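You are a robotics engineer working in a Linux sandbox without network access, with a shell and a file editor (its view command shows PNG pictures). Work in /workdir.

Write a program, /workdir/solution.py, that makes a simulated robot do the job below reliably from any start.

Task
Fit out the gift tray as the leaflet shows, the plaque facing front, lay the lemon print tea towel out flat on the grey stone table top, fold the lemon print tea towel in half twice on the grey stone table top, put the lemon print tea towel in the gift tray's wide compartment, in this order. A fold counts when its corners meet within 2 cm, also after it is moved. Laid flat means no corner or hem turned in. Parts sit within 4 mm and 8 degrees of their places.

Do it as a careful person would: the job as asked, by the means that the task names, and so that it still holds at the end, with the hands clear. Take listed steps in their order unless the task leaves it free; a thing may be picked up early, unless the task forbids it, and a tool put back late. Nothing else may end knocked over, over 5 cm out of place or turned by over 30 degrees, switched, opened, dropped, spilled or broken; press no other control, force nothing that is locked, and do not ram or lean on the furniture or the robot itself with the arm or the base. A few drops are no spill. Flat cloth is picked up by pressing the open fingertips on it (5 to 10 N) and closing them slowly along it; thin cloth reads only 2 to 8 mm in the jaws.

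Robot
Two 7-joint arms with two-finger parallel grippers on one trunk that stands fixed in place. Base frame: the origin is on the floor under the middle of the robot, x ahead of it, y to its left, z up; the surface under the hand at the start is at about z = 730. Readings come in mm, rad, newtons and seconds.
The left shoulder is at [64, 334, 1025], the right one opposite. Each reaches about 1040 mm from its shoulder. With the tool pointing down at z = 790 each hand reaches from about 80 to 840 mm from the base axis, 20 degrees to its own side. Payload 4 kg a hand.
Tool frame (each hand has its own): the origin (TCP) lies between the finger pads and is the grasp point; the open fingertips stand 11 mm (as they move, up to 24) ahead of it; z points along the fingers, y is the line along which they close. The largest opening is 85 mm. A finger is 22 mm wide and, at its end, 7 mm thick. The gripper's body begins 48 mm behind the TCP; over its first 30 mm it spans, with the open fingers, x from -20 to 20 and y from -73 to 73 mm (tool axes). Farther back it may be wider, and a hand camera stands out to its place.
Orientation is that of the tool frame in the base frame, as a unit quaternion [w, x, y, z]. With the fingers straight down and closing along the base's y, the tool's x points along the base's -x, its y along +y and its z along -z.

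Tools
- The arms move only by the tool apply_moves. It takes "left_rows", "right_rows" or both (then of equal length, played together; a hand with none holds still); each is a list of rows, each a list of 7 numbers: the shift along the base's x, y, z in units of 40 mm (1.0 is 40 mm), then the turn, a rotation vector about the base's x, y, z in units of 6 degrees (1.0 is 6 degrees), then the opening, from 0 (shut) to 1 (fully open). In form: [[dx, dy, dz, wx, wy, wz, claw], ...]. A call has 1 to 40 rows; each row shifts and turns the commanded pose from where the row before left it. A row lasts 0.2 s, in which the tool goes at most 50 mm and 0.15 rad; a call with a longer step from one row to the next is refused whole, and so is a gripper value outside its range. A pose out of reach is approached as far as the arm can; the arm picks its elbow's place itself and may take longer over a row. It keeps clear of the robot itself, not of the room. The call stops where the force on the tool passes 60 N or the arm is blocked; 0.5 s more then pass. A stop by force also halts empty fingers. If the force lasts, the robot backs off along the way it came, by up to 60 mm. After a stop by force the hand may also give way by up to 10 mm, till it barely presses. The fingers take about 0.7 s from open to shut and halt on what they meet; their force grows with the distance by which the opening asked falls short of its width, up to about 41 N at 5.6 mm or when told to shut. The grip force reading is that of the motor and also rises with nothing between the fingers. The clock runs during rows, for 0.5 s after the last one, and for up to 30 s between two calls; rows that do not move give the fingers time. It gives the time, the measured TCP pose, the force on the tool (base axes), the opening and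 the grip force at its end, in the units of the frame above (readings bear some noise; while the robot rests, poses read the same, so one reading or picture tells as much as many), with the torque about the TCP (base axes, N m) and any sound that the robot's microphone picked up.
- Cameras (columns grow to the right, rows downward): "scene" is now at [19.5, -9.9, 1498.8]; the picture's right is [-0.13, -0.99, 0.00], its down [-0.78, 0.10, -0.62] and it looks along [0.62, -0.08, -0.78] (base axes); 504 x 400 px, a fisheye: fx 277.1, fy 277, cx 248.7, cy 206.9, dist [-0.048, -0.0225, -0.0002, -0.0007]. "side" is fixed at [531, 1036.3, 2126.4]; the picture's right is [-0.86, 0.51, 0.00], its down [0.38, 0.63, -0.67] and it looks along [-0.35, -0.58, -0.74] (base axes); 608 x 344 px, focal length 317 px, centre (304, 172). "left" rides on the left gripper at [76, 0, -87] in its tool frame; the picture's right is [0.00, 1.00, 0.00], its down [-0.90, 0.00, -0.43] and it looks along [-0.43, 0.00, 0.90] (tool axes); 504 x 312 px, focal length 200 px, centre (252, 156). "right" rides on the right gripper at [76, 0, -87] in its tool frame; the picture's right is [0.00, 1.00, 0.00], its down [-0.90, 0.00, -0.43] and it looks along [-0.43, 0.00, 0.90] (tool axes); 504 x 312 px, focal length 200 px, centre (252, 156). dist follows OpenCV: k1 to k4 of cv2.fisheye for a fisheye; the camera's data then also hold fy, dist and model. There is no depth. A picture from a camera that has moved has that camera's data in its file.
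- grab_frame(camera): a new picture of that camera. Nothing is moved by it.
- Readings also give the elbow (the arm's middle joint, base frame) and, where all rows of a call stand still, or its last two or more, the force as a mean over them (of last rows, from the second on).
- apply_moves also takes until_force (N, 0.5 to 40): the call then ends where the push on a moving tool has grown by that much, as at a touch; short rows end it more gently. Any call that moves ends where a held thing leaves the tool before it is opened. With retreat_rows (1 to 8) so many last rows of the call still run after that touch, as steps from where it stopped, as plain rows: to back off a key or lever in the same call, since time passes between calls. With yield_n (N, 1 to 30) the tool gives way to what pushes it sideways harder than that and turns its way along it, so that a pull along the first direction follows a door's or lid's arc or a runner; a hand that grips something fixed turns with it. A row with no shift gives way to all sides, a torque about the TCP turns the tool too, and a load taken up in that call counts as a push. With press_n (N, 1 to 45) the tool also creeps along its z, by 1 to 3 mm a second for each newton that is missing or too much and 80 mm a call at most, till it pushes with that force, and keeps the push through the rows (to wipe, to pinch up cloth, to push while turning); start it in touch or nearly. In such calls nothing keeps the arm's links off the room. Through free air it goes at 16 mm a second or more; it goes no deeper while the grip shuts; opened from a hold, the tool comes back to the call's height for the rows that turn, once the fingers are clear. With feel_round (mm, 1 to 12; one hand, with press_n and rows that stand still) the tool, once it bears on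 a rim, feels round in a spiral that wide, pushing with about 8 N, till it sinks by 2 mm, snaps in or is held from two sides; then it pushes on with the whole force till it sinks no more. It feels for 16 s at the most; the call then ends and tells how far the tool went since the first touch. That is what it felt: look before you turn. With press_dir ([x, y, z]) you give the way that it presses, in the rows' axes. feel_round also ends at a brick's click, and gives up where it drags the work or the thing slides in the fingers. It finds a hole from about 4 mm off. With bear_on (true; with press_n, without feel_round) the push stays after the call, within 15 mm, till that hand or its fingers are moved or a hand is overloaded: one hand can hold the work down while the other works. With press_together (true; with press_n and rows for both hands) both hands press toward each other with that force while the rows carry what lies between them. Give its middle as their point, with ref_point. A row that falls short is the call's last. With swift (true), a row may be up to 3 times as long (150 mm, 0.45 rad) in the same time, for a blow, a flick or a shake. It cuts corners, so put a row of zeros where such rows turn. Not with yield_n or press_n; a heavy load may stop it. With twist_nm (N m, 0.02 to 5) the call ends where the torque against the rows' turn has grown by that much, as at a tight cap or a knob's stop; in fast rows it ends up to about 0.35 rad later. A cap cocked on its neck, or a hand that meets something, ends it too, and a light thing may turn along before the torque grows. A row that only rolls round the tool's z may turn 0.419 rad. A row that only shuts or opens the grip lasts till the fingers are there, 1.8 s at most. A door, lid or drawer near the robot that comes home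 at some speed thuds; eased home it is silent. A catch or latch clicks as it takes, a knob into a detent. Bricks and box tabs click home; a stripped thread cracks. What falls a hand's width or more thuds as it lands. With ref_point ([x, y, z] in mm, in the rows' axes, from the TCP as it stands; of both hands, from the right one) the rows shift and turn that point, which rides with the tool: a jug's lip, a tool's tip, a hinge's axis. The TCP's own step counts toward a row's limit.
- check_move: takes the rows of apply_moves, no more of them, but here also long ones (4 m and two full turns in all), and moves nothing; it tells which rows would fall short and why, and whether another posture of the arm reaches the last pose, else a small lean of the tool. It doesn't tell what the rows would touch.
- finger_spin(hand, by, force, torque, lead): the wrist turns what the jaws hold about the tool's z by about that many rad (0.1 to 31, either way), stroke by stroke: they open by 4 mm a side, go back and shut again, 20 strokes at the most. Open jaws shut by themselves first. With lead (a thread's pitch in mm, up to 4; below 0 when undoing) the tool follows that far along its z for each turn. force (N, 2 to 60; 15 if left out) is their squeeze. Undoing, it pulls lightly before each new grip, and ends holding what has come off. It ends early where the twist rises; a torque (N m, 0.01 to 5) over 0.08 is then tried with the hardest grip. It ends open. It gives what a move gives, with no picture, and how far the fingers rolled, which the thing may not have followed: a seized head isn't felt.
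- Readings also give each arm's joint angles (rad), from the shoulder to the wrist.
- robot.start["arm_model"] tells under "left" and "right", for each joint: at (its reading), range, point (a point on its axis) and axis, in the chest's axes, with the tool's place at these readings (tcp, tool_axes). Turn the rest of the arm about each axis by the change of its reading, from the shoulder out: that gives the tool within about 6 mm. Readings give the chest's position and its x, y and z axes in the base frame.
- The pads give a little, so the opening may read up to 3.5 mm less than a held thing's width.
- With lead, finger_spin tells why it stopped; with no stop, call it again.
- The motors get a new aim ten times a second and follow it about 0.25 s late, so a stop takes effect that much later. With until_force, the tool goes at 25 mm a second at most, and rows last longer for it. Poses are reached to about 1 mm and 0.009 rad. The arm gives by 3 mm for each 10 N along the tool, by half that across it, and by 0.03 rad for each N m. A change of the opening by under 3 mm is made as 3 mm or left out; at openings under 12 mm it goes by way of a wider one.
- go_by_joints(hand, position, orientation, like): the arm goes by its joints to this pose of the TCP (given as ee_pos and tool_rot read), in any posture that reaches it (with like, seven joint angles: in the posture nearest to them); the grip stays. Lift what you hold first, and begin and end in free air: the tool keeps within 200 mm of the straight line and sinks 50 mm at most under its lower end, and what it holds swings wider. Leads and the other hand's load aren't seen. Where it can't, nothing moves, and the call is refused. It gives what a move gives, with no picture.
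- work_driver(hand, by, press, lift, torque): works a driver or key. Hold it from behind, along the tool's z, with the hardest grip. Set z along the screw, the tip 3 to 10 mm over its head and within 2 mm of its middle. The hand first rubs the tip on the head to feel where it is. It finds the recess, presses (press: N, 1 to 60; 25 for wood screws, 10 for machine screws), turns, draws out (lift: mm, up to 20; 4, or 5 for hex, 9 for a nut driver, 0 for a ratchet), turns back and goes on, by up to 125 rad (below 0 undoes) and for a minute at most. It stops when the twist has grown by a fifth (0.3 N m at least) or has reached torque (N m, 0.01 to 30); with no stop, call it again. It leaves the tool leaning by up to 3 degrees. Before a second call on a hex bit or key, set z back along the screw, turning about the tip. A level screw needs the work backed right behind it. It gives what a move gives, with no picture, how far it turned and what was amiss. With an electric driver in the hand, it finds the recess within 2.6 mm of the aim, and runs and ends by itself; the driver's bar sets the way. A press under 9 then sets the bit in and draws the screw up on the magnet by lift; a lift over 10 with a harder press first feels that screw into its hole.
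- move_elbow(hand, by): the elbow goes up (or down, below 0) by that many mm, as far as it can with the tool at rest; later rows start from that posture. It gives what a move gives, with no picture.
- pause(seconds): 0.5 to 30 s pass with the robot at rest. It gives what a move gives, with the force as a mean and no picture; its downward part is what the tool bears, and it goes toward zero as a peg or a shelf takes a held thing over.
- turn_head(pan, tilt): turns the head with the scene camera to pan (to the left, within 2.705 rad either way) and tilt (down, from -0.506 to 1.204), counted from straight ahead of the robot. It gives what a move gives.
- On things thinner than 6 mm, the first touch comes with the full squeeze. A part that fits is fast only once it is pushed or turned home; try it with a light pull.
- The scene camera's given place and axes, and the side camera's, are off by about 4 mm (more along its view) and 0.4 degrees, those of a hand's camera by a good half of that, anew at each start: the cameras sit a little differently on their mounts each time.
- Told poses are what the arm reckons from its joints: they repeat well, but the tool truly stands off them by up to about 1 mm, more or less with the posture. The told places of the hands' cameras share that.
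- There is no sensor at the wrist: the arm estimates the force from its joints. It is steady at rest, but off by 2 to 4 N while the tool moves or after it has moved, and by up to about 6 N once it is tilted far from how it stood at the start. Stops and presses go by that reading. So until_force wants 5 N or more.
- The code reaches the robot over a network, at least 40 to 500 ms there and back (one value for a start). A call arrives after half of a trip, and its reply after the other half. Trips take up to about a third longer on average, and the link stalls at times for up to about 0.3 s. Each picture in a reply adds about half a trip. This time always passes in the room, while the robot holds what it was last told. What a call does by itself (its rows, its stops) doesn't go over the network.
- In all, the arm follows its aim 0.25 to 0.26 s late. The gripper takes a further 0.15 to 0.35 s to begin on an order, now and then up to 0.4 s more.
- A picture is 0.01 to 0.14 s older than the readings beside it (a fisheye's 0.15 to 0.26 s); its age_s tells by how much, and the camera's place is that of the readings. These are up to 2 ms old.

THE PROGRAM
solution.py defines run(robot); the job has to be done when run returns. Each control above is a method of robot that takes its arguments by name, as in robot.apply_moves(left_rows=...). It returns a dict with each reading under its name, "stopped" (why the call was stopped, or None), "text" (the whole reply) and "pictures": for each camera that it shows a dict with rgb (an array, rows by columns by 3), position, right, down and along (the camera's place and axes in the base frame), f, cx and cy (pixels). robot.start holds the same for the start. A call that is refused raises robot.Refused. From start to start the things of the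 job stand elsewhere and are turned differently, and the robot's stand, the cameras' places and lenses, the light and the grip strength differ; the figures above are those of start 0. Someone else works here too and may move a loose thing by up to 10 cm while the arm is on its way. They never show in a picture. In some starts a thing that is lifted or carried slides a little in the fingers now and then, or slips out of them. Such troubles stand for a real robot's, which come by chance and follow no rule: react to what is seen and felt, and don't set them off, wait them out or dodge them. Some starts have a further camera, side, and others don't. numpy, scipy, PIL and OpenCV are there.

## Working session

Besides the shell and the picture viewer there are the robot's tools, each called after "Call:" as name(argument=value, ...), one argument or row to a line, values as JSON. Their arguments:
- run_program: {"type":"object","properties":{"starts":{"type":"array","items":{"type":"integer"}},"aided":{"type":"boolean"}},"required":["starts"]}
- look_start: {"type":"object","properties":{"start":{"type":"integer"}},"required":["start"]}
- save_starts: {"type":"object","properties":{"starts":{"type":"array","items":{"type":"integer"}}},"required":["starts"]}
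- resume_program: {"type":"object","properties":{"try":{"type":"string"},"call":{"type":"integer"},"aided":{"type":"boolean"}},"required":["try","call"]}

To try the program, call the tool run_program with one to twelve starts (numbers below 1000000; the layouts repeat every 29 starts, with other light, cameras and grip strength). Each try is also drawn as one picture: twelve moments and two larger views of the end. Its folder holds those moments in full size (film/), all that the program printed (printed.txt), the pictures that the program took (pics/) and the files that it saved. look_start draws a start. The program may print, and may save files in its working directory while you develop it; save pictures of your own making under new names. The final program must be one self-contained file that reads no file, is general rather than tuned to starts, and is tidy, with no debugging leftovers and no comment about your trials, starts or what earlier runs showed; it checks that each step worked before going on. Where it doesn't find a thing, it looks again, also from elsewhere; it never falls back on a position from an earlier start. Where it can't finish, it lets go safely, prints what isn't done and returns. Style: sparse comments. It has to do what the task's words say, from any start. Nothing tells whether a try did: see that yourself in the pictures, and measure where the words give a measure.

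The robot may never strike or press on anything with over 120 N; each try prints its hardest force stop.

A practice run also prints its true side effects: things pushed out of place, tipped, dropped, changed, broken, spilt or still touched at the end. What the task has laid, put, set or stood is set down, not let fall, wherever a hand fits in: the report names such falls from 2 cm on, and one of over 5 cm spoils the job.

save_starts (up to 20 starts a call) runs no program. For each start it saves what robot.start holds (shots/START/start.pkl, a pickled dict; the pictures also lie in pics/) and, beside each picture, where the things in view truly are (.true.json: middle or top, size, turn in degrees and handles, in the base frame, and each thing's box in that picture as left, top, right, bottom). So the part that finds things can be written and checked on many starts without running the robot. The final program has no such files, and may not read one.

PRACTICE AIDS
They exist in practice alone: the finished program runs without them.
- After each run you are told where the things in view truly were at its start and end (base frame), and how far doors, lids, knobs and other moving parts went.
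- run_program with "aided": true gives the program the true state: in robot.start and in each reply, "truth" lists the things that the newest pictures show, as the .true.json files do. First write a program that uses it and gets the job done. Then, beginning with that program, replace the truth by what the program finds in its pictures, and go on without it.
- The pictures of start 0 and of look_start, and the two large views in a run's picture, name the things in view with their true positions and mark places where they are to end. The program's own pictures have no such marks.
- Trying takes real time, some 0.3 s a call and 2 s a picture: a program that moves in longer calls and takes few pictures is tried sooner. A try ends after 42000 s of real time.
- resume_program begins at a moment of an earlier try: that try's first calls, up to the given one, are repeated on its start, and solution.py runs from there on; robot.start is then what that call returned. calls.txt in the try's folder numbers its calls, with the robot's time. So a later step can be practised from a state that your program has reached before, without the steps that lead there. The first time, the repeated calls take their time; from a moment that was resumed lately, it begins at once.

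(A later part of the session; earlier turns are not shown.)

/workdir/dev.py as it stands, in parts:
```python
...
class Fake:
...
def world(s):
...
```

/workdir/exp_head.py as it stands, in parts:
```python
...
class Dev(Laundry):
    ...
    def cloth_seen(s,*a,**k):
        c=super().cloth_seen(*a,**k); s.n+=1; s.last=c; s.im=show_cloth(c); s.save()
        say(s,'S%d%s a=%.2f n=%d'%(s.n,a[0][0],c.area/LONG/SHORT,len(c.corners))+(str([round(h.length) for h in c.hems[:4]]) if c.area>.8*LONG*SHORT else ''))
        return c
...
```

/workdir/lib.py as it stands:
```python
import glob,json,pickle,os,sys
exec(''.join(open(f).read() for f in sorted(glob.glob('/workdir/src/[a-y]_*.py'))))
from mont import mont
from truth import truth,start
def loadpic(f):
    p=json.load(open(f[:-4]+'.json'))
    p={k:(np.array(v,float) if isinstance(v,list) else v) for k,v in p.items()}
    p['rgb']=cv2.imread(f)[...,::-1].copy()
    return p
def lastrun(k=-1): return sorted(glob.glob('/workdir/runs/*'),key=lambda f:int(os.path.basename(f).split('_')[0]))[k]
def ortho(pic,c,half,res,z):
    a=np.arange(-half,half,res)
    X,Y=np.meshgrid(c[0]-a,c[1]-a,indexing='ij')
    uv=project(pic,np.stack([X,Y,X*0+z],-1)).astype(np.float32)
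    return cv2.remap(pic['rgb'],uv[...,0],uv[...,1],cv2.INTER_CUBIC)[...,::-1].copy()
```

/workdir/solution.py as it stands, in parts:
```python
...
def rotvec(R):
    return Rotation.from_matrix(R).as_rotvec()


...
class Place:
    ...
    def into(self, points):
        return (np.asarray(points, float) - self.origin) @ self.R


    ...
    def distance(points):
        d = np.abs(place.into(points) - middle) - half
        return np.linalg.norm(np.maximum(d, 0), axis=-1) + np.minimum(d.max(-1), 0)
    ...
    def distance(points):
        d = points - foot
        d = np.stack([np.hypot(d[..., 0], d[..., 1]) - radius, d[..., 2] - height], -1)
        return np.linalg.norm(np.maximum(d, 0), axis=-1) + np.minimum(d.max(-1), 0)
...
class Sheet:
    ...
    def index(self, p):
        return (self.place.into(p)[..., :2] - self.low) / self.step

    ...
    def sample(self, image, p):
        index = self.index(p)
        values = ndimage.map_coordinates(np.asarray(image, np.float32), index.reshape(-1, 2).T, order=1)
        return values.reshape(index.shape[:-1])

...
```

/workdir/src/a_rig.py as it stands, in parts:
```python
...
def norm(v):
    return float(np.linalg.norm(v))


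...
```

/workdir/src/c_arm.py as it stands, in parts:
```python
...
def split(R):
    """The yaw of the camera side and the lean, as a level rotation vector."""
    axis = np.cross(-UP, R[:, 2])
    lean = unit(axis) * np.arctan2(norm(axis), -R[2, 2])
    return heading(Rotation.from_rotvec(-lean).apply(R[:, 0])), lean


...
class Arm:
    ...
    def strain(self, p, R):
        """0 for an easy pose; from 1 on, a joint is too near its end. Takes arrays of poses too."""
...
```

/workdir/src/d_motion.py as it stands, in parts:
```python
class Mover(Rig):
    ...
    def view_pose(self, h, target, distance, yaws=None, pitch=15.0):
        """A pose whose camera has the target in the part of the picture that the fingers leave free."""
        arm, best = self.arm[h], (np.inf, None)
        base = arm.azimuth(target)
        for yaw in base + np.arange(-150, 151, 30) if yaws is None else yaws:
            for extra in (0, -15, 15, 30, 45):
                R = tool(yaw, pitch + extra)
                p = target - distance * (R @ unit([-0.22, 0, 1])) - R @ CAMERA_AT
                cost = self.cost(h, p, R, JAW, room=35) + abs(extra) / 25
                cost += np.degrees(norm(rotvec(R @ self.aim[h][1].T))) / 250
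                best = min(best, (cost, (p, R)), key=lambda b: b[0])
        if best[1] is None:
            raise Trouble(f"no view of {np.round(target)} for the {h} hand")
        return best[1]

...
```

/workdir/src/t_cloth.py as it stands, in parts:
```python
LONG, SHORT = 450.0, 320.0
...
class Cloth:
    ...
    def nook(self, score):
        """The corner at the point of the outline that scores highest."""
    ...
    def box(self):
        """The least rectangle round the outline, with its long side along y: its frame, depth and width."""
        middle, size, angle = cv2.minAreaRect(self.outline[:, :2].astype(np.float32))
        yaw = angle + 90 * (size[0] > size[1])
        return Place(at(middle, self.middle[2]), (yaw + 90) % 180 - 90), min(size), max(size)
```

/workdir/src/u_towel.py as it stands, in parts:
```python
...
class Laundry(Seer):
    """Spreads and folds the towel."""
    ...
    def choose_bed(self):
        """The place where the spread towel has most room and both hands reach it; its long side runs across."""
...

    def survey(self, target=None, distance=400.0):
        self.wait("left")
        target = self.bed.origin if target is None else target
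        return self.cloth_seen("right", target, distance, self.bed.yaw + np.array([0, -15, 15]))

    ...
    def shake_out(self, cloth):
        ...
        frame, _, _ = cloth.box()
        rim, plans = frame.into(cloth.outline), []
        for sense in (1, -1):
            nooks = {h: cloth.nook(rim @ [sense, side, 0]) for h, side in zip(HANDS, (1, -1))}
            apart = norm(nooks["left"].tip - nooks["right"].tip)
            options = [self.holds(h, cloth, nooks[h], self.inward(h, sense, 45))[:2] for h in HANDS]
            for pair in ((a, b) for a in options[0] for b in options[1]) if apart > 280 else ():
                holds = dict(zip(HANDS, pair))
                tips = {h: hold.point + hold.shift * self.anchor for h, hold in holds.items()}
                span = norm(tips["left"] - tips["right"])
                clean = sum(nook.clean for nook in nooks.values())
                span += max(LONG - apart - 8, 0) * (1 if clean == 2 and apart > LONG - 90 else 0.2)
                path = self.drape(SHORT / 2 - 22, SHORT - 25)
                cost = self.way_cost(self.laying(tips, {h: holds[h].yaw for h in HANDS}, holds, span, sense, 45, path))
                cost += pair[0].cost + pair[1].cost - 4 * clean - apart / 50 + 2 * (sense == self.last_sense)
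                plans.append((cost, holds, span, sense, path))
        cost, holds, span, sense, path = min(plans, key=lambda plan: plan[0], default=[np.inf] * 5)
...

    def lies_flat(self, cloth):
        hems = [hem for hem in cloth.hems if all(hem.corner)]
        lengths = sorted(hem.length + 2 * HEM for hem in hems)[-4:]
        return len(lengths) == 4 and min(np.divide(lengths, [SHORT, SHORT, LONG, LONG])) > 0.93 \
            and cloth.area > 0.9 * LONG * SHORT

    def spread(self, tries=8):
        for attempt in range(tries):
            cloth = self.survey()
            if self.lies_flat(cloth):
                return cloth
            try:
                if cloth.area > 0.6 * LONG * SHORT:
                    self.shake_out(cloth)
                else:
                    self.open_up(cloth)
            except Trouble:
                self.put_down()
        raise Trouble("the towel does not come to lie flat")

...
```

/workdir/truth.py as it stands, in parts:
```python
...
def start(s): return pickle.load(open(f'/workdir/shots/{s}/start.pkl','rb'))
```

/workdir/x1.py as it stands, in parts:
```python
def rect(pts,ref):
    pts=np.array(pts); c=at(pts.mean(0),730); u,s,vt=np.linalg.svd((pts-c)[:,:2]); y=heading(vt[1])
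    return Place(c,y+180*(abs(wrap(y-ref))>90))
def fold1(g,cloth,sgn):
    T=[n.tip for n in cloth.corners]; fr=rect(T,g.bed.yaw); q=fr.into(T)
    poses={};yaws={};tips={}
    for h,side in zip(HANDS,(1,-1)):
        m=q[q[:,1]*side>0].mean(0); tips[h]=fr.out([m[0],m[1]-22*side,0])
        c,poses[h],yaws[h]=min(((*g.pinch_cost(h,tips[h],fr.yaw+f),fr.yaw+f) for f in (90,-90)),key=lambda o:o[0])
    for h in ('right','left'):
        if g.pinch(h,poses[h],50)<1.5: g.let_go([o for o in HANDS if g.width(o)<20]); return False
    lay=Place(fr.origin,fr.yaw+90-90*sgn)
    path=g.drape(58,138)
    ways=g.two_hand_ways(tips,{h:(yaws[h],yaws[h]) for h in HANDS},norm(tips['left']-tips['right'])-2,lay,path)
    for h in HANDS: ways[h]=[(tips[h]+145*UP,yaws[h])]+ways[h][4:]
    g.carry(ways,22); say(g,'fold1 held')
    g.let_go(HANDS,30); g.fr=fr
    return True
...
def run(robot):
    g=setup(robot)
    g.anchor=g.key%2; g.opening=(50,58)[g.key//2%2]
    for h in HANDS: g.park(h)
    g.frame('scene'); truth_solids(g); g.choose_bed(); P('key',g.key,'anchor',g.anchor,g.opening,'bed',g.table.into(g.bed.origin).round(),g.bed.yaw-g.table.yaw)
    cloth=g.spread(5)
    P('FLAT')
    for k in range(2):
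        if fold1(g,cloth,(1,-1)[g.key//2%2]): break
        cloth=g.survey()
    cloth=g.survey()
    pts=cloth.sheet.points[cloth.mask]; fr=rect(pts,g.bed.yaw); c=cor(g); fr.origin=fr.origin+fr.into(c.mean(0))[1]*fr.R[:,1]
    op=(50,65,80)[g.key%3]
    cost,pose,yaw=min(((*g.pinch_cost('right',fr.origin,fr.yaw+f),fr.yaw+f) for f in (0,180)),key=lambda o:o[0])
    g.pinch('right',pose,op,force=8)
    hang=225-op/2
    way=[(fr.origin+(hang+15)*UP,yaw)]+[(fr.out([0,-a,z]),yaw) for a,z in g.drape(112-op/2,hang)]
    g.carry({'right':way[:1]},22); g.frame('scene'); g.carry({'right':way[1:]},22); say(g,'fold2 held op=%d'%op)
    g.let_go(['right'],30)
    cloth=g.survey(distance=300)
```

```bash
cd /workdir; python - <<'E'
import re
s=open('x1.py').read()
s=s.replace("np.linalg.svd((pts-c)[:,:2])","np.linalg.svd((pts-c)[:,:2],full_matrices=False)")
open('x1.py','w').write(s)
E
cat > /tmp/v1.py <<'E'
import sys; sys.path.insert(0,'/workdir')
from dev import *
for s in range(0,29,2):
    g0,t=world(s); g=Laundry(Fake(start(s))); g.table=g0.table; g.solids=g0.solids
    g.choose_bed()
    o=[]
    for d in (400,440,480):
        p,R=g.view_pose('right',g.bed.origin,d,g.bed.yaw+np.array([0,-15,15]))
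        y,l=split(R); o.append((round(y-g.bed.yaw),round(np.degrees(norm(l))),round(float(g.arm['right'].strain(p,R)),2)))
    print(s,g.bed.origin.round(),round(g.bed.yaw),o)
E
python /tmp/v1.py
```

```text
0 no leaflet
0 [ 565. -348.  730.] 21 [(15, 15, 0.0), (15, 15, 0.0), (15, 15, 0.0)]
2 no leaflet
2 [ 546. -358.  730.] 21 [(15, 15, 0.0), (15, 15, 0.0), (15, 15, 0.0)]
4 [ 450. -396.  730.] 4 [(15, 15, 0.0), (15, 15, 0.0), (15, 15, 0.0)]
6 no leaflet
6 [471. -89. 730.] 1 [(15, 15, 0.0), (15, 15, 0.0), (15, 15, 0.0)]
8 no leaflet
8 [503. -79. 730.] 2 [(15, 15, 0.0), (15, 15, 0.0), (15, 15, 0.0)]
10 [437. -83. 730.] 2 [(15, 15, 0.0), (15, 15, 0.0), (15, 15, 0.0)]
12 [ 481. -298.  730.] 4 [(15, 15, 0.0), (15, 15, 0.0), (15, 15, 0.0)]
14 [ 443. -217.  730.] 0 [(-15, 15, 0.0), (-15, 15, 0.0), (-15, 15, 0.0)]
16 [ 528. -257.  730.] -5 [(-15, 15, 0.0), (-15, 15, 0.0), (-15, 15, 0.0)]
18 [ 464. -119.  730.] 4 [(15, 15, 0.0), (15, 15, 0.0), (15, 15, 0.0)]
20 no leaflet
20 [ 487. -318.  730.] 3 [(15, 15, 0.0), (15, 15, 0.0), (15, 15, 0.0)]
22 [ 434. -406.  730.] 0 [(-15, 15, 0.0), (-15, 15, 0.0), (-15, 15, 0.0)]
24 [ 459. -384.  730.] 4 [(15, 15, 0.0), (15, 15, 0.0), (15, 15, 0.0)]
26 [ 420. -426.  730.] 2 [(15, 15, 0.0), (15, 15, 0.0), (15, 15, 0.0)]
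28 no leaflet
28 [439. -22. 730.] -2 [(-15, 15, 0.0), (-15, 15, 0.0), (-15, 15, 0.0)]
```

```bash
cd /workdir; python - <<'E'
s=open('src/d_motion.py').read()
s=s.replace("""        for yaw in base + np.arange(-150, 151, 30) if yaws is None else yaws:
""","""        for rank, yaw in enumerate(base + np.arange(-150, 151, 30) if yaws is None else yaws):
""").replace("""                cost += np.degrees(norm(rotvec(R @ self.aim[h][1].T))) / 250
""","""                cost += np.degrees(norm(rotvec(R @ self.aim[h][1].T))) / 250 if yaws is None else rank / 10
""")
open('src/d_motion.py','w').write(s)
s=open('src/u_towel.py').read()
s=s.replace("def survey(self, target=None, distance=400.0)","def survey(self, target=None, distance=440.0)")
a=s.index("    def lies_flat"); b=s.index("    def spread")
s=s[:a]+s[b:]
s=s.replace("if self.lies_flat(cloth):","if cloth.lies_flat():")
open('src/u_towel.py','w').write(s)
s=open('src/t_cloth.py').read()
s+='''
    def quad(self):
        """The frame of the least rectangle, and the towel's corners in its quarters, in turn round it."""
        frame = self.box()[0]
        rim = frame.into(self.outline)
        return frame, [self.nook(rim @ [a, b, 0]) for a, b in ((1, 1), (1, -1), (-1, -1), (-1, 1))]

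    def hemmed(self):
        """The share of the outline that has the stripe at its proper distance."""
        stripe = cv2.distanceTransform((self.blue < 0.12).astype(np.uint8), cv2.DIST_L2, 3) * self.sheet.step
        return np.mean(np.abs(self.sheet.sample(stripe, self.outline) - 11) < 7.5)

    def lies_flat(self):
        nooks = self.quad()[1]
        sides = np.array([norm(a.tip - b.tip) for a, b in zip(nooks, nooks[1:] + nooks[:1])]) / ([LONG, SHORT] * 2)
        return all(nook.clean for nook in nooks) and sides.min() > 0.95 and self.hemmed() > 0.95 \\
            and self.area > 0.92 * LONG * SHORT
'''
open('src/t_cloth.py','w').write(s)
s=open('exp_head.py').read()
s=s.replace("(str([round(h.length) for h in c.hems[:4]]) if c.area>.8*LONG*SHORT else '')","(' %s hem=%.2f'%([round(norm(a.tip-b.tip)) for q in [c.quad()[1]] for a,b in zip(q,q[1:]+q[:1])],c.hemmed()) if c.area>.7*LONG*SHORT else '')")
open('exp_head.py','w').write(s)
s=open('x1.py').read()
s=s.replace("T=[n.tip for n in cloth.corners]","T=[n.tip for n in cloth.quad()[1]]")
open('x1.py','w').write(s)
E
cat src/[a-y]_*.py exp_head.py x1.py > solution.py; V=1500 python fake.py 8 28 4 | cut -c1-150 | sed 's/\[\[.*//'
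```

```text
start 8 sim 161 cpu 4.0

   pinch right 2.7 lean 0 z 730 c=9
   carried [2.7] 
S2l a=0.51 n=3 c=12 t=39 r=1 
   pinch left 2.7 lean 0 z 730 c=15
   carried [2.7, 2.7] span 422
S3r a=0.50 n=2 c=20 t=55 r=2 
   pinch right 2.7 lean 0 z 730 c=23
   carried [2.7, 2.7] span 375
S4r a=0.88 n=4 [407, 305, 410, 309] hem=1.00 c=29 t=78 r=2 
   pinch right 2.7 lean 0 z 730 c=32
   pinch left 2.7 lean 0 z 730 c=35
   carried [2.7, 2.7] span 303
S5r a=0.99 n=4 [445, 319, 449, 319] hem=1.00 c=41 t=108 r=3 
FLAT
   pinch right 2.7 lean 0 z 730 c=44
   pinch left 2.7 lean 0 z 730 c=47
   carried [2.7, 2.7] span 401
fold1 held c=48 t=127 r=3 
S6r a=0.99 n=4 [445, 319, 449, 319] hem=1.00 c=53 t=137 r=3 
   pinch right 2.7 lean 0 z 730 c=56
   carried [2.7] 
   carried [2.7] 
fold2 held op=50 c=59 t=151 r=3 
S7r a=1.00 n=4 [446, 314, 450, 315] hem=1.00 c=68 t=161 r=4 

start 28 sim 161 cpu 3.9
t=21 r=1 
   pinch right 2.7 lean 0 z 730 c=9
   carried [2.7] 
S2l a=0.51 n=3 c=12 t=38 r=1 
   pinch left 2.7 lean 0 z 730 c=15
   carried [2.7, 2.7] span 421
S3r a=0.59 n=2 c=20 t=55 r=2 
   pinch right 2.7 lean 2 z 730 c=23
   carried [2.7, 2.7] span 375
S4r a=0.88 n=4 [406, 305, 410, 306] hem=1.00 c=29 t=79 r=2 
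   pinch right 2.7 lean 0 z 730 c=32
   pinch left 2.7 lean 0 z 730 c=35
   carried [2.7, 2.7] span 367
S5r a=0.99 n=4 [447, 318, 450, 317] hem=0.96 c=41 t=109 r=3 
FLAT
   pinch right 2.7 lean 0 z 730 c=44
   pinch left 2.7 lean 0 z 730 c=47
   carried [2.7, 2.7] span 403
fold1 held c=48 t=128 r=3 
S6r a=0.99 n=4 [449, 315, 450, 314] hem=0.96 c=53 t=138 r=3 
   pinch right 2.7 lean 0 z 730 c=56
   carried [2.7] 
   carried [2.7] 
fold2 held op=50 c=59 t=151 r=3 
S7r a=1.00 n=4 [449, 316, 447, 319] hem=0.96 c=68 t=161 r=4 

start 4 sim 156 cpu 4.0
], [133, 159, 1], [143, -81, 1], [298, 9, 7]] 0.33 85.0 85.0
   pinch right 2.7 lean 0 z 730 c=9
   carried [2.7] 
S2l a=0.43 n=3 c=12 t=36 r=1 
   pinch left 2.7 lean 0 z 730 c=15
   carried [2.7, 2.7] span 424
S3r a=0.76 n=3 [415, 307, 408, 215] hem=0.81 c=20 t=54 r=2 
   pinch right 2.7 lean 0 z 730 c=23
   carried [2.7, 2.7] span 375
S4r a=0.88 n=4 [404, 304, 409, 306] hem=1.00 c=29 t=78 r=2 
   pinch right 2.7 lean 0 z 730 c=32
   pinch left 2.7 lean 0 z 730 c=35
   carried [2.7, 2.7] span 384
S5r a=1.00 n=4 [446, 312, 447, 315] hem=1.00 c=41 t=106 r=3 
FLAT
   pinch right 2.7 lean 0 z 730 c=44
   pinch left 2.7 lean 0 z 730 c=47
   carried [2.7, 2.7] span 401
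fold1 held c=48 t=125 r=3 
S6r a=1.00 n=3 [445, 314, 453, 313] hem=1.00 c=53 t=133 r=3 
   pinch right 2.7 lean 0 z 730 c=56
   carried [2.7] 
   carried [2.7] 
fold2 held op=65 c=59 t=147 r=3 
S7r a=1.00 n=4 [448, 315, 450, 315] hem=1.00 c=68 t=156 r=4 
```

```bash
cd /workdir; python - <<'E'
s=open('src/u_towel.py').read()
s=s.replace("hold.point + hold.shift * self.anchor for h, hold","hold.point + hold.shift for h, hold")
open('src/u_towel.py','w').write(s)
s=open('x1.py').read()
s=s.replace("g.anchor=g.key%2;","g.anchor=int(g.key%4>0);")
open('x1.py','w').write(s)
E
cat src/[a-y]_*.py exp_head.py x1.py > solution.py; python fake.py 8
```

```text
start 8 sim 161 cpu 3.2
```

Call:
run_program(
  starts=[0,3,4,6,8,10,12,14,17,19,22,27],
  aided=true,
)

```text
start 0: the program ran to its end; ended at 278 s after 86 calls; force stops 0; side effects: none; picture: runs/010_start0/film.png
truly, at the start (base frame, mm): wooden gift tray middle [465.0, -780.0, 748.0], turned 173.0 degrees; tray divider middle [443.0, -98.0, 761.0], turned -68.0 degrees; blue gift cup middle [286.0, -14.0, 764.0], turned 73.0 degrees; yellow gift cup middle [380.0, 7.0, 764.0], turned 30.0 degrees; green gift cup middle [416.0, 103.0, 749.0], turned -119.0 degrees; citrus candle middle [472.0, 3.0, 764.0], turned 39.0 degrees; gift plaque middle [522.0, 30.0, 768.0], turned -68.0 degrees; lemon print tea towel middle [443.0, -405.0, 748.0], its own corners [[508.0, -369.0, 731.0], [385.0, -299.0, 731.0], [418.0, -551.0, 731.0], [574.0, -447.0, 731.0]], 32% lying open; grey stone table top top [635.0, -362.0, 730.0], turned 91.0 degrees; gift tray's wide compartment top [511.0, -786.0, 736.0], turned 173.0 degrees; cup board middle [420.0, -42.0, 740.0], turned -68.0 degrees
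truly, at the end (base frame, mm): wooden gift tray middle [465.0, -780.0, 748.0], turned 173.0 degrees; tray divider middle [443.0, -98.0, 761.0], turned -68.0 degrees; blue gift cup middle [286.0, -14.0, 764.0], turned 73.0 degrees; yellow gift cup middle [380.0, 7.0, 764.0], turned 30.0 degrees; green gift cup middle [416.0, 103.0, 749.0], turned -119.0 degrees; citrus candle middle [472.0, 3.0, 764.0], turned 39.0 degrees; gift plaque middle [522.0, 30.0, 768.0], turned -68.0 degrees; lemon print tea towel middle [512.0, -383.0, 735.0], its own corners [[401.0, -207.0, 731.0], [442.0, -541.0, 731.0], [581.0, -637.0, 731.0], [649.0, -226.0, 734.0]], 71% lying open; grey stone table top top [635.0, -362.0, 730.0], turned 91.0 degrees; gift tray's wide compartment top [511.0, -786.0, 736.0], turned 173.0 degrees; cup board middle [420.0, -42.0, 740.0], turned -68.0 degrees

start 3: the program ran to its end; ended at 285 s after 84 calls; force stops 0; side effects: none; picture: runs/010_start3/film.png
truly, at the start (base frame, mm): wooden gift tray middle [456.0, -607.0, 748.0], turned -91.0 degrees; tray divider middle [401.0, 90.0, 761.0], turned -85.0 degrees; blue gift cup middle [314.0, 125.0, 764.0], turned 125.0 degrees; yellow gift cup middle [397.0, 170.0, 764.0], turned 170.0 degrees; green gift cup middle [316.0, 201.0, 764.0], turned 10.0 degrees; citrus candle middle [467.0, 200.0, 764.0], turned -147.0 degrees; gift plaque middle [514.0, 189.0, 768.0], turned -85.0 degrees; lemon print tea towel middle [406.0, -251.0, 749.0], its own corners [[484.0, -201.0, 731.0], [350.0, -149.0, 731.0], [387.0, -391.0, 731.0], [544.0, -302.0, 731.0]], 30% lying open; grey stone table top top [636.0, -174.0, 730.0], turned 95.0 degrees; gift tray's wide compartment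 top [457.0, -561.0, 736.0], turned -91.0 degrees; cup board middle [395.0, 150.0, 740.0], turned -85.0 degrees; gift tray leaflet middle [851.0, -500.0, 863.0], turned -74.0 degrees
truly, at the end (base frame, mm): wooden gift tray middle [456.0, -607.0, 748.0], turned -91.0 degrees; tray divider middle [401.0, 90.0, 761.0], turned -85.0 degrees; blue gift cup middle [314.0, 125.0, 764.0], turned 125.0 degrees; yellow gift cup middle [397.0, 170.0, 764.0], turned 170.0 degrees; green gift cup middle [316.0, 201.0, 764.0], turned 10.0 degrees; citrus candle middle [467.0, 200.0, 764.0], turned -147.0 degrees; gift plaque middle [514.0, 189.0, 768.0], turned -85.0 degrees; lemon print tea towel middle [522.0, -162.0, 734.0], its own corners [[393.0, 64.0, 750.0], [371.0, -384.0, 731.0], [609.0, -383.0, 731.0], [647.0, 28.0, 734.0]], 82% lying open; grey stone table top top [636.0, -174.0, 730.0], turned 95.0 degrees; gift tray's wide compartment top [457.0, -561.0, 736.0], turned -91.0 degrees; gift tray leaflet middle [851.0, -500.0, 863.0], turned -74.0 degrees; cup board middle [395.0, 150.0, 740.0], turned -85.0 degrees

start 4: the program ran to its end; ended at 290 s after 83 calls; force stops 0; side effects: none; picture: runs/010_start4/film.png
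truly, at the start (base frame, mm): wooden gift tray middle [434.0, -818.0, 748.0], turned -79.0 degrees; tray divider middle [381.0, -124.0, 761.0], turned -86.0 degrees; blue gift cup middle [287.0, -85.0, 764.0], turned 152.0 degrees; yellow gift cup middle [375.0, -9.0, 764.0], turned -86.0 degrees; green gift cup middle [359.0, -83.0, 764.0], turned -13.0 degrees; citrus candle middle [440.0, -36.0, 764.0], turned 73.0 degrees; gift plaque middle [496.0, -27.0, 768.0], turned -86.0 degrees; lemon print tea towel middle [402.0, -366.0, 748.0], its own corners [[497.0, -335.0, 731.0], [353.0, -253.0, 731.0], [379.0, -492.0, 731.0], [528.0, -391.0, 737.0]], 33% lying open; grey stone table top top [620.0, -394.0, 730.0], turned 94.0 degrees; gift tray's wide compartment top [425.0, -773.0, 736.0], turned -79.0 degrees; cup board middle [377.0, -64.0, 740.0], turned -86.0 degrees; gift tray leaflet middle [805.0, -650.0, 863.0], turned -71.0 degrees
truly, at the end (base frame, mm): wooden gift tray middle [434.0, -818.0, 748.0], turned -79.0 degrees; tray divider middle [381.0, -124.0, 761.0], turned -86.0 degrees; blue gift cup middle [287.0, -85.0, 764.0], turned 152.0 degrees; yellow gift cup middle [375.0, -9.0, 764.0], turned -86.0 degrees; green gift cup middle [359.0, -83.0, 764.0], turned -13.0 degrees; citrus candle middle [440.0, -36.0, 764.0], turned 73.0 degrees; gift plaque middle [496.0, -27.0, 768.0], turned -86.0 degrees; lemon print tea towel middle [483.0, -383.0, 733.0], its own corners [[332.0, -154.0, 731.0], [343.0, -603.0, 731.0], [579.0, -594.0, 731.0], [523.0, -192.0, 731.0]], 87% lying open; grey stone table top top [620.0, -394.0, 730.0], turned 94.0 degrees; gift tray's wide compartment top [425.0, -773.0, 736.0], turned -79.0 degrees; gift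 tray leaflet middle [805.0, -650.0, 863.0], turned -71.0 degrees; cup board middle [377.0, -64.0, 740.0], turned -86.0 degrees

start 6: the program ran to its end; ended at 105 s after 39 calls; force stops 0; side effects: gt towel is still touched; picture: runs/010_start6/film.png
truly, at the start (base frame, mm): wooden gift tray middle [484.0, -496.0, 748.0], turned -77.0 degrees; tray divider middle [415.0, 179.0, 761.0], turned -91.0 degrees; blue gift cup middle [308.0, 246.0, 764.0], turned -123.0 degrees; yellow gift cup middle [436.0, 292.0, 764.0], turned -12.0 degrees; green gift cup middle [348.0, 322.0, 764.0], turned 38.0 degrees; citrus candle middle [486.0, 221.0, 764.0], turned 81.0 degrees; gift plaque middle [539.0, 264.0, 768.0], turned -91.0 degrees; lemon print tea towel middle [403.0, -143.0, 747.0], its own corners [[495.0, -118.0, 731.0], [357.0, -33.0, 731.0], [356.0, -269.0, 731.0], [539.0, -195.0, 731.0]], 30% lying open; grey stone table top top [631.0, -101.0, 730.0], turned 91.0 degrees; gift tray's wide compartment top [474.0, -451.0, 736.0], turned -77.0 degrees; cup board middle [417.0, 239.0, 740.0], turned -91.0 degrees
truly, at the end (base frame, mm): wooden gift tray middle [484.0, -496.0, 748.0], turned -77.0 degrees; tray divider middle [415.0, 179.0, 761.0], turned -91.0 degrees; blue gift cup middle [308.0, 246.0, 764.0], turned -123.0 degrees; yellow gift cup middle [436.0, 292.0, 764.0], turned -12.0 degrees; green gift cup middle [348.0, 322.0, 764.0], turned 38.0 degrees; citrus candle middle [486.0, 221.0, 764.0], turned 81.0 degrees; gift plaque middle [539.0, 264.0, 768.0], turned -91.0 degrees; lemon print tea towel middle [491.0, -200.0, 792.0], its own corners [[456.0, -60.0, 731.0], [376.0, -233.0, 731.0], [478.0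, -260.0, 853.0], [510.0, -209.0, 731.0]], 20% lying open; grey stone table top top [631.0, -101.0, 730.0], turned 91.0 degrees; gift tray's wide compartment top [474.0, -451.0, 736.0], turned -77.0 degrees; cup board middle [417.0, 239.0, 740.0], turned -91.0 degrees; gift tray leaflet middle [839.0, -359.0, 863.0], turned -85.0 degrees

start 8: the program ran to its end; ended at 308 s after 83 calls; force stops 0; side effects: none; picture: runs/010_start8/film.png
truly, at the start (base frame, mm): wooden gift tray middle [508.0, -489.0, 748.0], turned -85.0 degrees; tray divider middle [437.0, 225.0, 761.0], turned -87.0 degrees; blue gift cup middle [381.0, 287.0, 764.0], turned -87.0 degrees; yellow gift cup middle [433.0, 340.0, 764.0], turned -87.0 degrees; green gift cup middle [362.0, 355.0, 764.0], turned -169.0 degrees; citrus candle middle [491.0, 320.0, 764.0], turned -92.0 degrees; gift plaque middle [554.0, 319.0, 768.0], turned -87.0 degrees; lemon print tea towel middle [445.0, -79.0, 749.0], its own corners [[531.0, -48.0, 731.0], [384.0, 27.0, 731.0], [411.0, -221.0, 731.0], [568.0, -87.0, 736.0]], 30% lying open; grey stone table top top [663.0, -63.0, 730.0], turned 92.0 degrees; gift tray's wide compartment top [504.0, -444.0, 736.0], turned -85.0 degrees; cup board middle [433.0, 285.0, 740.0], turned -87.0 degrees
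truly, at the end (base frame, mm): wooden gift tray middle [508.0, -489.0, 748.0], turned -85.0 degrees; tray divider middle [437.0, 225.0, 761.0], turned -87.0 degrees; blue gift cup middle [381.0, 287.0, 764.0], turned -87.0 degrees; yellow gift cup middle [433.0, 340.0, 764.0], turned -87.0 degrees; green gift cup middle [362.0, 355.0, 764.0], turned -169.0 degrees; citrus candle middle [491.0, 320.0, 764.0], turned -92.0 degrees; gift plaque middle [554.0, 319.0, 768.0], turned -87.0 degrees; lemon print tea towel middle [514.0, -84.0, 734.0], its own corners [[668.0, 128.0, 736.0], [643.0, -254.0, 731.0], [360.0, -309.0, 731.0], [435.0, 114.0, 731.0]], 88% lying open; grey stone table top top [663.0, -63.0, 730.0], turned 92.0 degrees; gift tray's wide compartment top [504.0, -444.0, 736.0], turned -85.0 degrees; gift tray leaflet middle [896.0, -367.0, 863.0], turned -78.0 degrees; cup board middle [433.0, 285.0, 740.0], turned -87.0 degrees

start 10: the program ran to its end; ended at 462 s after 134 calls; force stops 0; side effects: none; picture: runs/010_start10/film.png
truly, at the start (base frame, mm): wooden gift tray middle [459.0, -477.0, 748.0], turned 179.0 degrees; tray divider middle [400.0, 211.0, 761.0], turned -83.0 degrees; blue gift cup middle [390.0, 269.0, 764.0], turned -74.0 degrees; yellow gift cup middle [362.0, 402.0, 749.0], turned 7.0 degrees; green gift cup middle [303.0, 304.0, 764.0], turned -88.0 degrees; citrus candle middle [429.0, 359.0, 764.0], turned 63.0 degrees; gift plaque middle [510.0, 314.0, 768.0], turned -83.0 degrees; lemon print tea towel middle [386.0, 33.0, 749.0], its own corners [[471.0, 43.0, 731.0], [355.0, 152.0, 731.0], [351.0, -97.0, 731.0], [495.0, 32.0, 732.0]], 29% lying open; grey stone table top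 top [596.0, -42.0, 730.0], turned 92.0 degrees; gift tray's wide compartment top [505.0, -478.0, 736.0], turned 179.0 degrees; cup board middle [392.0, 270.0, 740.0], turned -83.0 degrees; gift tray leaflet middle [878.0, -308.0, 863.0], turned -91.0 degrees
truly, at the end (base frame, mm): wooden gift tray middle [459.0, -477.0, 748.0], turned 179.0 degrees; tray divider middle [400.0, 211.0, 761.0], turned -83.0 degrees; blue gift cup middle [390.0, 269.0, 764.0], turned -74.0 degrees; yellow gift cup middle [362.0, 402.0, 749.0], turned 7.0 degrees; green gift cup middle [303.0, 304.0, 764.0], turned -88.0 degrees; citrus candle middle [429.0, 359.0, 764.0], turned 63.0 degrees; gift plaque middle [510.0, 314.0, 768.0], turned -83.0 degrees; lemon print tea towel middle [369.0, -74.0, 734.0], its own corners [[471.0, -302.0, 731.0], [473.0, 151.0, 731.0], [345.0, 155.0, 731.0], [395.0, -292.0, 731.0]], 60% lying open; grey stone table top top [596.0, -42.0, 730.0], turned 92.0 degrees; gift tray's wide compartment top [505.0, -478.0, 736.0], turned 179.0 degrees; cup board middle [392.0, 270.0, 740.0], turned -83.0 degrees

start 12: the program ran to its end; ended at 359 s after 108 calls; force stops 0; side effects: none; picture: runs/010_start12/film.png
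truly, at the start (base frame, mm): wooden gift tray middle [480.0, -716.0, 748.0], turned -71.0 degrees; tray divider middle [403.0, -36.0, 761.0], turned -86.0 degrees; blue gift cup middle [467.0, 12.0, 764.0], turned -24.0 degrees; yellow gift cup middle [367.0, 82.0, 764.0], turned 32.0 degrees; green gift cup middle [270.0, 28.0, 764.0], turned 43.0 degrees; citrus candle middle [470.0, 145.0, 748.0], turned 177.0 degrees; gift plaque middle [519.0, 60.0, 768.0], turned -86.0 degrees; lemon print tea towel middle [375.0, -316.0, 749.0], its own corners [[458.0, -292.0, 731.0], [322.0, -218.0, 731.0], [337.0, -456.0, 731.0], [494.0, -354.0, 731.0]], 30% lying open; grey stone table top top [632.0, -307.0, 730.0], turned 94.0 degrees; gift tray's wide compartment top [465.0, -672.0, 736.0], turned -71.0 degrees; cup board middle [399.0, 23.0, 740.0], turned -86.0 degrees; gift tray leaflet middle [815.0, -567.0, 863.0], turned -85.0 degrees
truly, at the end (base frame, mm): wooden gift tray middle [480.0, -716.0, 748.0], turned -71.0 degrees; tray divider middle [403.0, -36.0, 761.0], turned -86.0 degrees; blue gift cup middle [467.0, 12.0, 764.0], turned -24.0 degrees; yellow gift cup middle [367.0, 82.0, 764.0], turned 32.0 degrees; green gift cup middle [270.0, 28.0, 764.0], turned 43.0 degrees; citrus candle middle [470.0, 145.0, 748.0], turned 177.0 degrees; gift plaque middle [519.0, 60.0, 768.0], turned -86.0 degrees; lemon print tea towel middle [439.0, -323.0, 734.0], its own corners [[600.0, -535.0, 732.0], [557.0, -104.0, 750.0], [313.0, -112.0, 731.0], [334.0, -529.0, 733.0]], 85% lying open; grey stone table top top [632.0, -307.0, 730.0], turned 94.0 degrees; gift tray's wide compartment top [465.0, -672.0, 736.0], turned -71.0 degrees; cup board middle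 [399.0, 23.0, 740.0], turned -86.0 degrees

start 14: the program ran to its end; ended at 278 s after 83 calls; force stops 0; side effects: none; picture: runs/010_start14/film.png
truly, at the start (base frame, mm): wooden gift tray middle [392.0, -631.0, 748.0], turned -84.0 degrees; tray divider middle [407.0, 76.0, 761.0], turned -90.0 degrees; blue gift cup middle [317.0, 131.0, 764.0], turned 87.0 degrees; yellow gift cup middle [409.0, 191.0, 764.0], turned -90.0 degrees; green gift cup middle [321.0, 202.0, 764.0], turned -133.0 degrees; citrus candle middle [491.0, 168.0, 764.0], turned -178.0 degrees; gift plaque middle [528.0, 164.0, 768.0], turned -90.0 degrees; lemon print tea towel middle [369.0, -204.0, 746.0], its own corners [[459.0, -195.0, 731.0], [339.0, -86.0, 731.0], [324.0, -335.0, 731.0], [481.0, -212.0, 741.0]], 30% lying open; grey stone table top top [603.0, -227.0, 730.0], turned 90.0 degrees; gift tray's wide compartment top [387.0, -585.0, 736.0], turned -84.0 degrees; cup board middle [406.0, 136.0, 740.0], turned -90.0 degrees; gift tray leaflet middle [832.0, -499.0, 863.0], turned -82.0 degrees
truly, at the end (base frame, mm): wooden gift tray middle [392.0, -631.0, 748.0], turned -84.0 degrees; tray divider middle [407.0, 76.0, 761.0], turned -90.0 degrees; blue gift cup middle [317.0, 131.0, 764.0], turned 87.0 degrees; yellow gift cup middle [409.0, 191.0, 764.0], turned -90.0 degrees; green gift cup middle [321.0, 202.0, 764.0], turned -133.0 degrees; citrus candle middle [491.0, 168.0, 764.0], turned -178.0 degrees; gift plaque middle [528.0, 164.0, 768.0], turned -90.0 degrees; lemon print tea towel middle [415.0, -251.0, 738.0], its own corners [[260.0, -59.0, 732.0], [394.0, -344.0, 731.0], [576.0, -448.0, 731.0], [530.0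, -56.0, 731.0]], 71% lying open; grey stone table top top [603.0, -227.0, 730.0], turned 90.0 degrees; gift tray's wide compartment top [387.0, -585.0, 736.0], turned -84.0 degrees; cup board middle [406.0, 136.0, 740.0], turned -90.0 degrees

start 17: the program ran to its end; ended at 322 s after 84 calls; force stops 0; side effects: none; picture: runs/010_start17/film.png
truly, at the start (base frame, mm): wooden gift tray middle [403.0, -695.0, 748.0], turned -88.0 degrees; tray divider middle [386.0, 2.0, 761.0], turned -93.0 degrees; blue gift cup middle [359.0, 66.0, 764.0], turned 114.0 degrees; yellow gift cup middle [334.0, 200.0, 749.0], turned -18.0 degrees; green gift cup middle [258.0, 79.0, 764.0], turned 76.0 degrees; citrus candle middle [448.0, 63.0, 764.0], turned -93.0 degrees; gift plaque middle [513.0, 82.0, 768.0], turned -93.0 degrees; lemon print tea towel middle [352.0, -285.0, 748.0], its own corners [[444.0, -286.0, 731.0], [328.0, -178.0, 731.0], [285.0, -407.0, 731.0], [468.0, -342.0, 732.0]], 30% lying open; grey stone table top top [588.0, -281.0, 730.0], turned 88.0 degrees; gift tray's wide compartment top [401.0, -649.0, 736.0], turned -88.0 degrees; cup board middle [390.0, 62.0, 740.0], turned -93.0 degrees; gift tray leaflet middle [739.0, -540.0, 863.0], turned -98.0 degrees
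truly, at the end (base frame, mm): wooden gift tray middle [403.0, -695.0, 748.0], turned -88.0 degrees; tray divider middle [386.0, 2.0, 761.0], turned -93.0 degrees; blue gift cup middle [359.0, 66.0, 764.0], turned 114.0 degrees; yellow gift cup middle [334.0, 200.0, 749.0], turned -18.0 degrees; green gift cup middle [258.0, 79.0, 764.0], turned 76.0 degrees; citrus candle middle [448.0, 63.0, 764.0], turned -93.0 degrees; gift plaque middle [513.0, 82.0, 768.0], turned -93.0 degrees; lemon print tea towel middle [451.0, -264.0, 732.0], its own corners [[293.0, -39.0, 731.0], [307.0, -487.0, 740.0], [614.0, -477.0, 731.0], [560.0, -93.0, 734.0]], 96% lying open; grey stone table top top [588.0, -281.0, 730.0], turned 88.0 degrees; gift tray's wide compartment top [401.0, -649.0, 736.0], turned -88.0 degrees; gift tray leaflet middle [739.0, -540.0, 863.0], turned -98.0 degrees; cup board middle [390.0, 62.0, 740.0], turned -93.0 degrees

start 19: the program ran to its end; ended at 278 s after 78 calls; force stops 0; side effects: none; picture: runs/010_start19/film.png
truly, at the start (base frame, mm): wooden gift tray middle [503.0, -769.0, 748.0], turned -95.0 degrees; tray divider middle [405.0, -76.0, 761.0], turned -74.0 degrees; blue gift cup middle [370.0, -41.0, 764.0], turned 3.0 degrees; yellow gift cup middle [462.0, 2.0, 764.0], turned 25.0 degrees; green gift cup middle [306.0, 82.0, 749.0], turned -153.0 degrees; citrus candle middle [432.0, 54.0, 764.0], turned 99.0 degrees; gift plaque middle [497.0, 42.0, 768.0], turned -74.0 degrees; lemon print tea towel middle [387.0, -381.0, 753.0], its own corners [[470.0, -363.0, 731.0], [350.0, -267.0, 731.0], [325.0, -510.0, 731.0], [491.0, -410.0, 731.0]], 26% lying open; grey stone table top top [641.0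, -360.0, 730.0], turned 96.0 degrees; gift tray's wide compartment top [507.0, -723.0, 736.0], turned -95.0 degrees; cup board middle [388.0, -19.0, 740.0], turned -74.0 degrees
truly, at the end (base frame, mm): wooden gift tray middle [503.0, -769.0, 748.0], turned -95.0 degrees; tray divider middle [405.0, -76.0, 761.0], turned -74.0 degrees; blue gift cup middle [370.0, -41.0, 764.0], turned 3.0 degrees; yellow gift cup middle [462.0, 2.0, 764.0], turned 25.0 degrees; green gift cup middle [306.0, 82.0, 749.0], turned -153.0 degrees; citrus candle middle [432.0, 54.0, 764.0], turned 99.0 degrees; gift plaque middle [497.0, 42.0, 768.0], turned -74.0 degrees; lemon print tea towel middle [448.0, -322.0, 737.0], its own corners [[421.0, -252.0, 734.0], [449.0, -522.0, 731.0], [612.0, -479.0, 735.0], [494.0, -77.0, 731.0]], 61% lying open; grey stone table top top [641.0, -360.0, 730.0], turned 96.0 degrees; gift tray's wide compartment top [507.0, -723.0, 736.0], turned -95.0 degrees; cup board middle [388.0, -19.0, 740.0], turned -74.0 degrees; gift tray leaflet middle [852.0, -700.0, 863.0], turned -86.0 degrees

start 22: the program ran to its end; ended at 439 s after 143 calls; force stops 0; side effects: none; picture: runs/010_start22/film.png
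truly, at the start (base frame, mm): wooden gift tray middle [379.0, -824.0, 748.0], turned -98.0 degrees; tray divider middle [404.0, -121.0, 761.0], turned -94.0 degrees; blue gift cup middle [356.0, -53.0, 764.0], turned -94.0 degrees; yellow gift cup middle [295.0, -66.0, 764.0], turned 179.0 degrees; green gift cup middle [375.0, 18.0, 764.0], turned 149.0 degrees; citrus candle middle [478.0, -40.0, 764.0], turned 104.0 degrees; gift plaque middle [531.0, -41.0, 768.0], turned -94.0 degrees; lemon print tea towel middle [369.0, -438.0, 748.0], its own corners [[456.0, -414.0, 731.0], [336.0, -317.0, 731.0], [320.0, -567.0, 731.0], [479.0, -455.0, 731.0]], 30% lying open; grey stone table top top [593.0, -425.0, 730.0], turned 85.0 degrees; gift tray's wide compartment top [385.0, -778.0, 736.0], turned -98.0 degrees; cup board middle [408.0, -61.0, 740.0], turned -94.0 degrees; gift tray leaflet middle [792.0, -778.0, 863.0], turned -96.0 degrees
truly, at the end (base frame, mm): wooden gift tray middle [379.0, -824.0, 748.0], turned -98.0 degrees; tray divider middle [404.0, -121.0, 761.0], turned -94.0 degrees; blue gift cup middle [356.0, -53.0, 764.0], turned -94.0 degrees; yellow gift cup middle [295.0, -66.0, 764.0], turned 179.0 degrees; green gift cup middle [375.0, 18.0, 764.0], turned 149.0 degrees; citrus candle middle [478.0, -40.0, 764.0], turned 104.0 degrees; gift plaque middle [531.0, -41.0, 768.0], turned -94.0 degrees; lemon print tea towel middle [470.0, -413.0, 734.0], its own corners [[313.0, -192.0, 733.0], [341.0, -641.0, 738.0], [591.0, -622.0, 731.0], [541.0, -192.0, 731.0]], 85% lying open; grey stone table top top [593.0, -425.0, 730.0], turned 85.0 degrees; gift tray's wide compartment top [385.0, -778.0, 736.0], turned -98.0 degrees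; cup board middle [408.0, -61.0, 740.0], turned -94.0 degrees; gift tray leaflet middle [792.0, -778.0, 863.0], turned -96.0 degrees

start 27: the program ran to its end; ended at 288 s after 83 calls; force stops 0; side effects: none; picture: runs/010_start27/film.png
truly, at the start (base frame, mm): wooden gift tray middle [490.0, -525.0, 748.0], turned -90.0 degrees; tray divider middle [404.0, 177.0, 761.0], turned -94.0 degrees; blue gift cup middle [345.0, 239.0, 764.0], turned -166.0 degrees; yellow gift cup middle [385.0, 365.0, 749.0], turned -2.0 degrees; green gift cup middle [273.0, 248.0, 764.0], turned 43.0 degrees; citrus candle middle [476.0, 237.0, 764.0], turned 23.0 degrees; gift plaque middle [532.0, 255.0, 768.0], turned -94.0 degrees; lemon print tea towel middle [437.0, -141.0, 748.0], its own corners [[517.0, -115.0, 731.0], [392.0, -20.0, 731.0], [409.0, -274.0, 731.0], [544.0, -132.0, 742.0]], 30% lying open; grey stone table top top [630.0, -94.0, 730.0], turned 92.0 degrees; gift tray's wide compartment top [490.0, -479.0, 736.0], turned -90.0 degrees; cup board middle [408.0, 236.0, 740.0], turned -94.0 degrees; gift tray leaflet middle [868.0, -356.0, 863.0], turned -101.0 degrees
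truly, at the end (base frame, mm): wooden gift tray middle [490.0, -525.0, 748.0], turned -90.0 degrees; tray divider middle [404.0, 177.0, 761.0], turned -94.0 degrees; blue gift cup middle [345.0, 239.0, 764.0], turned -166.0 degrees; yellow gift cup middle [385.0, 365.0, 749.0], turned -2.0 degrees; green gift cup middle [273.0, 248.0, 764.0], turned 43.0 degrees; citrus candle middle [476.0, 237.0, 764.0], turned 23.0 degrees; gift plaque middle [532.0, 255.0, 768.0], turned -94.0 degrees; lemon print tea towel middle [452.0, -92.0, 734.0], its own corners [[342.0, 21.0, 731.0], [324.0, -319.0, 733.0], [636.0, -294.0, 731.0], [548.0, 107.0, 731.0]], 88% lying open; grey stone table top top [630.0, -94.0, 730.0], turned 92.0 degrees; gift tray's wide compartment top [490.0, -479.0, 736.0], turned -90.0 degrees; cup board middle [408.0, 236.0, 740.0], turned -94.0 degrees
```

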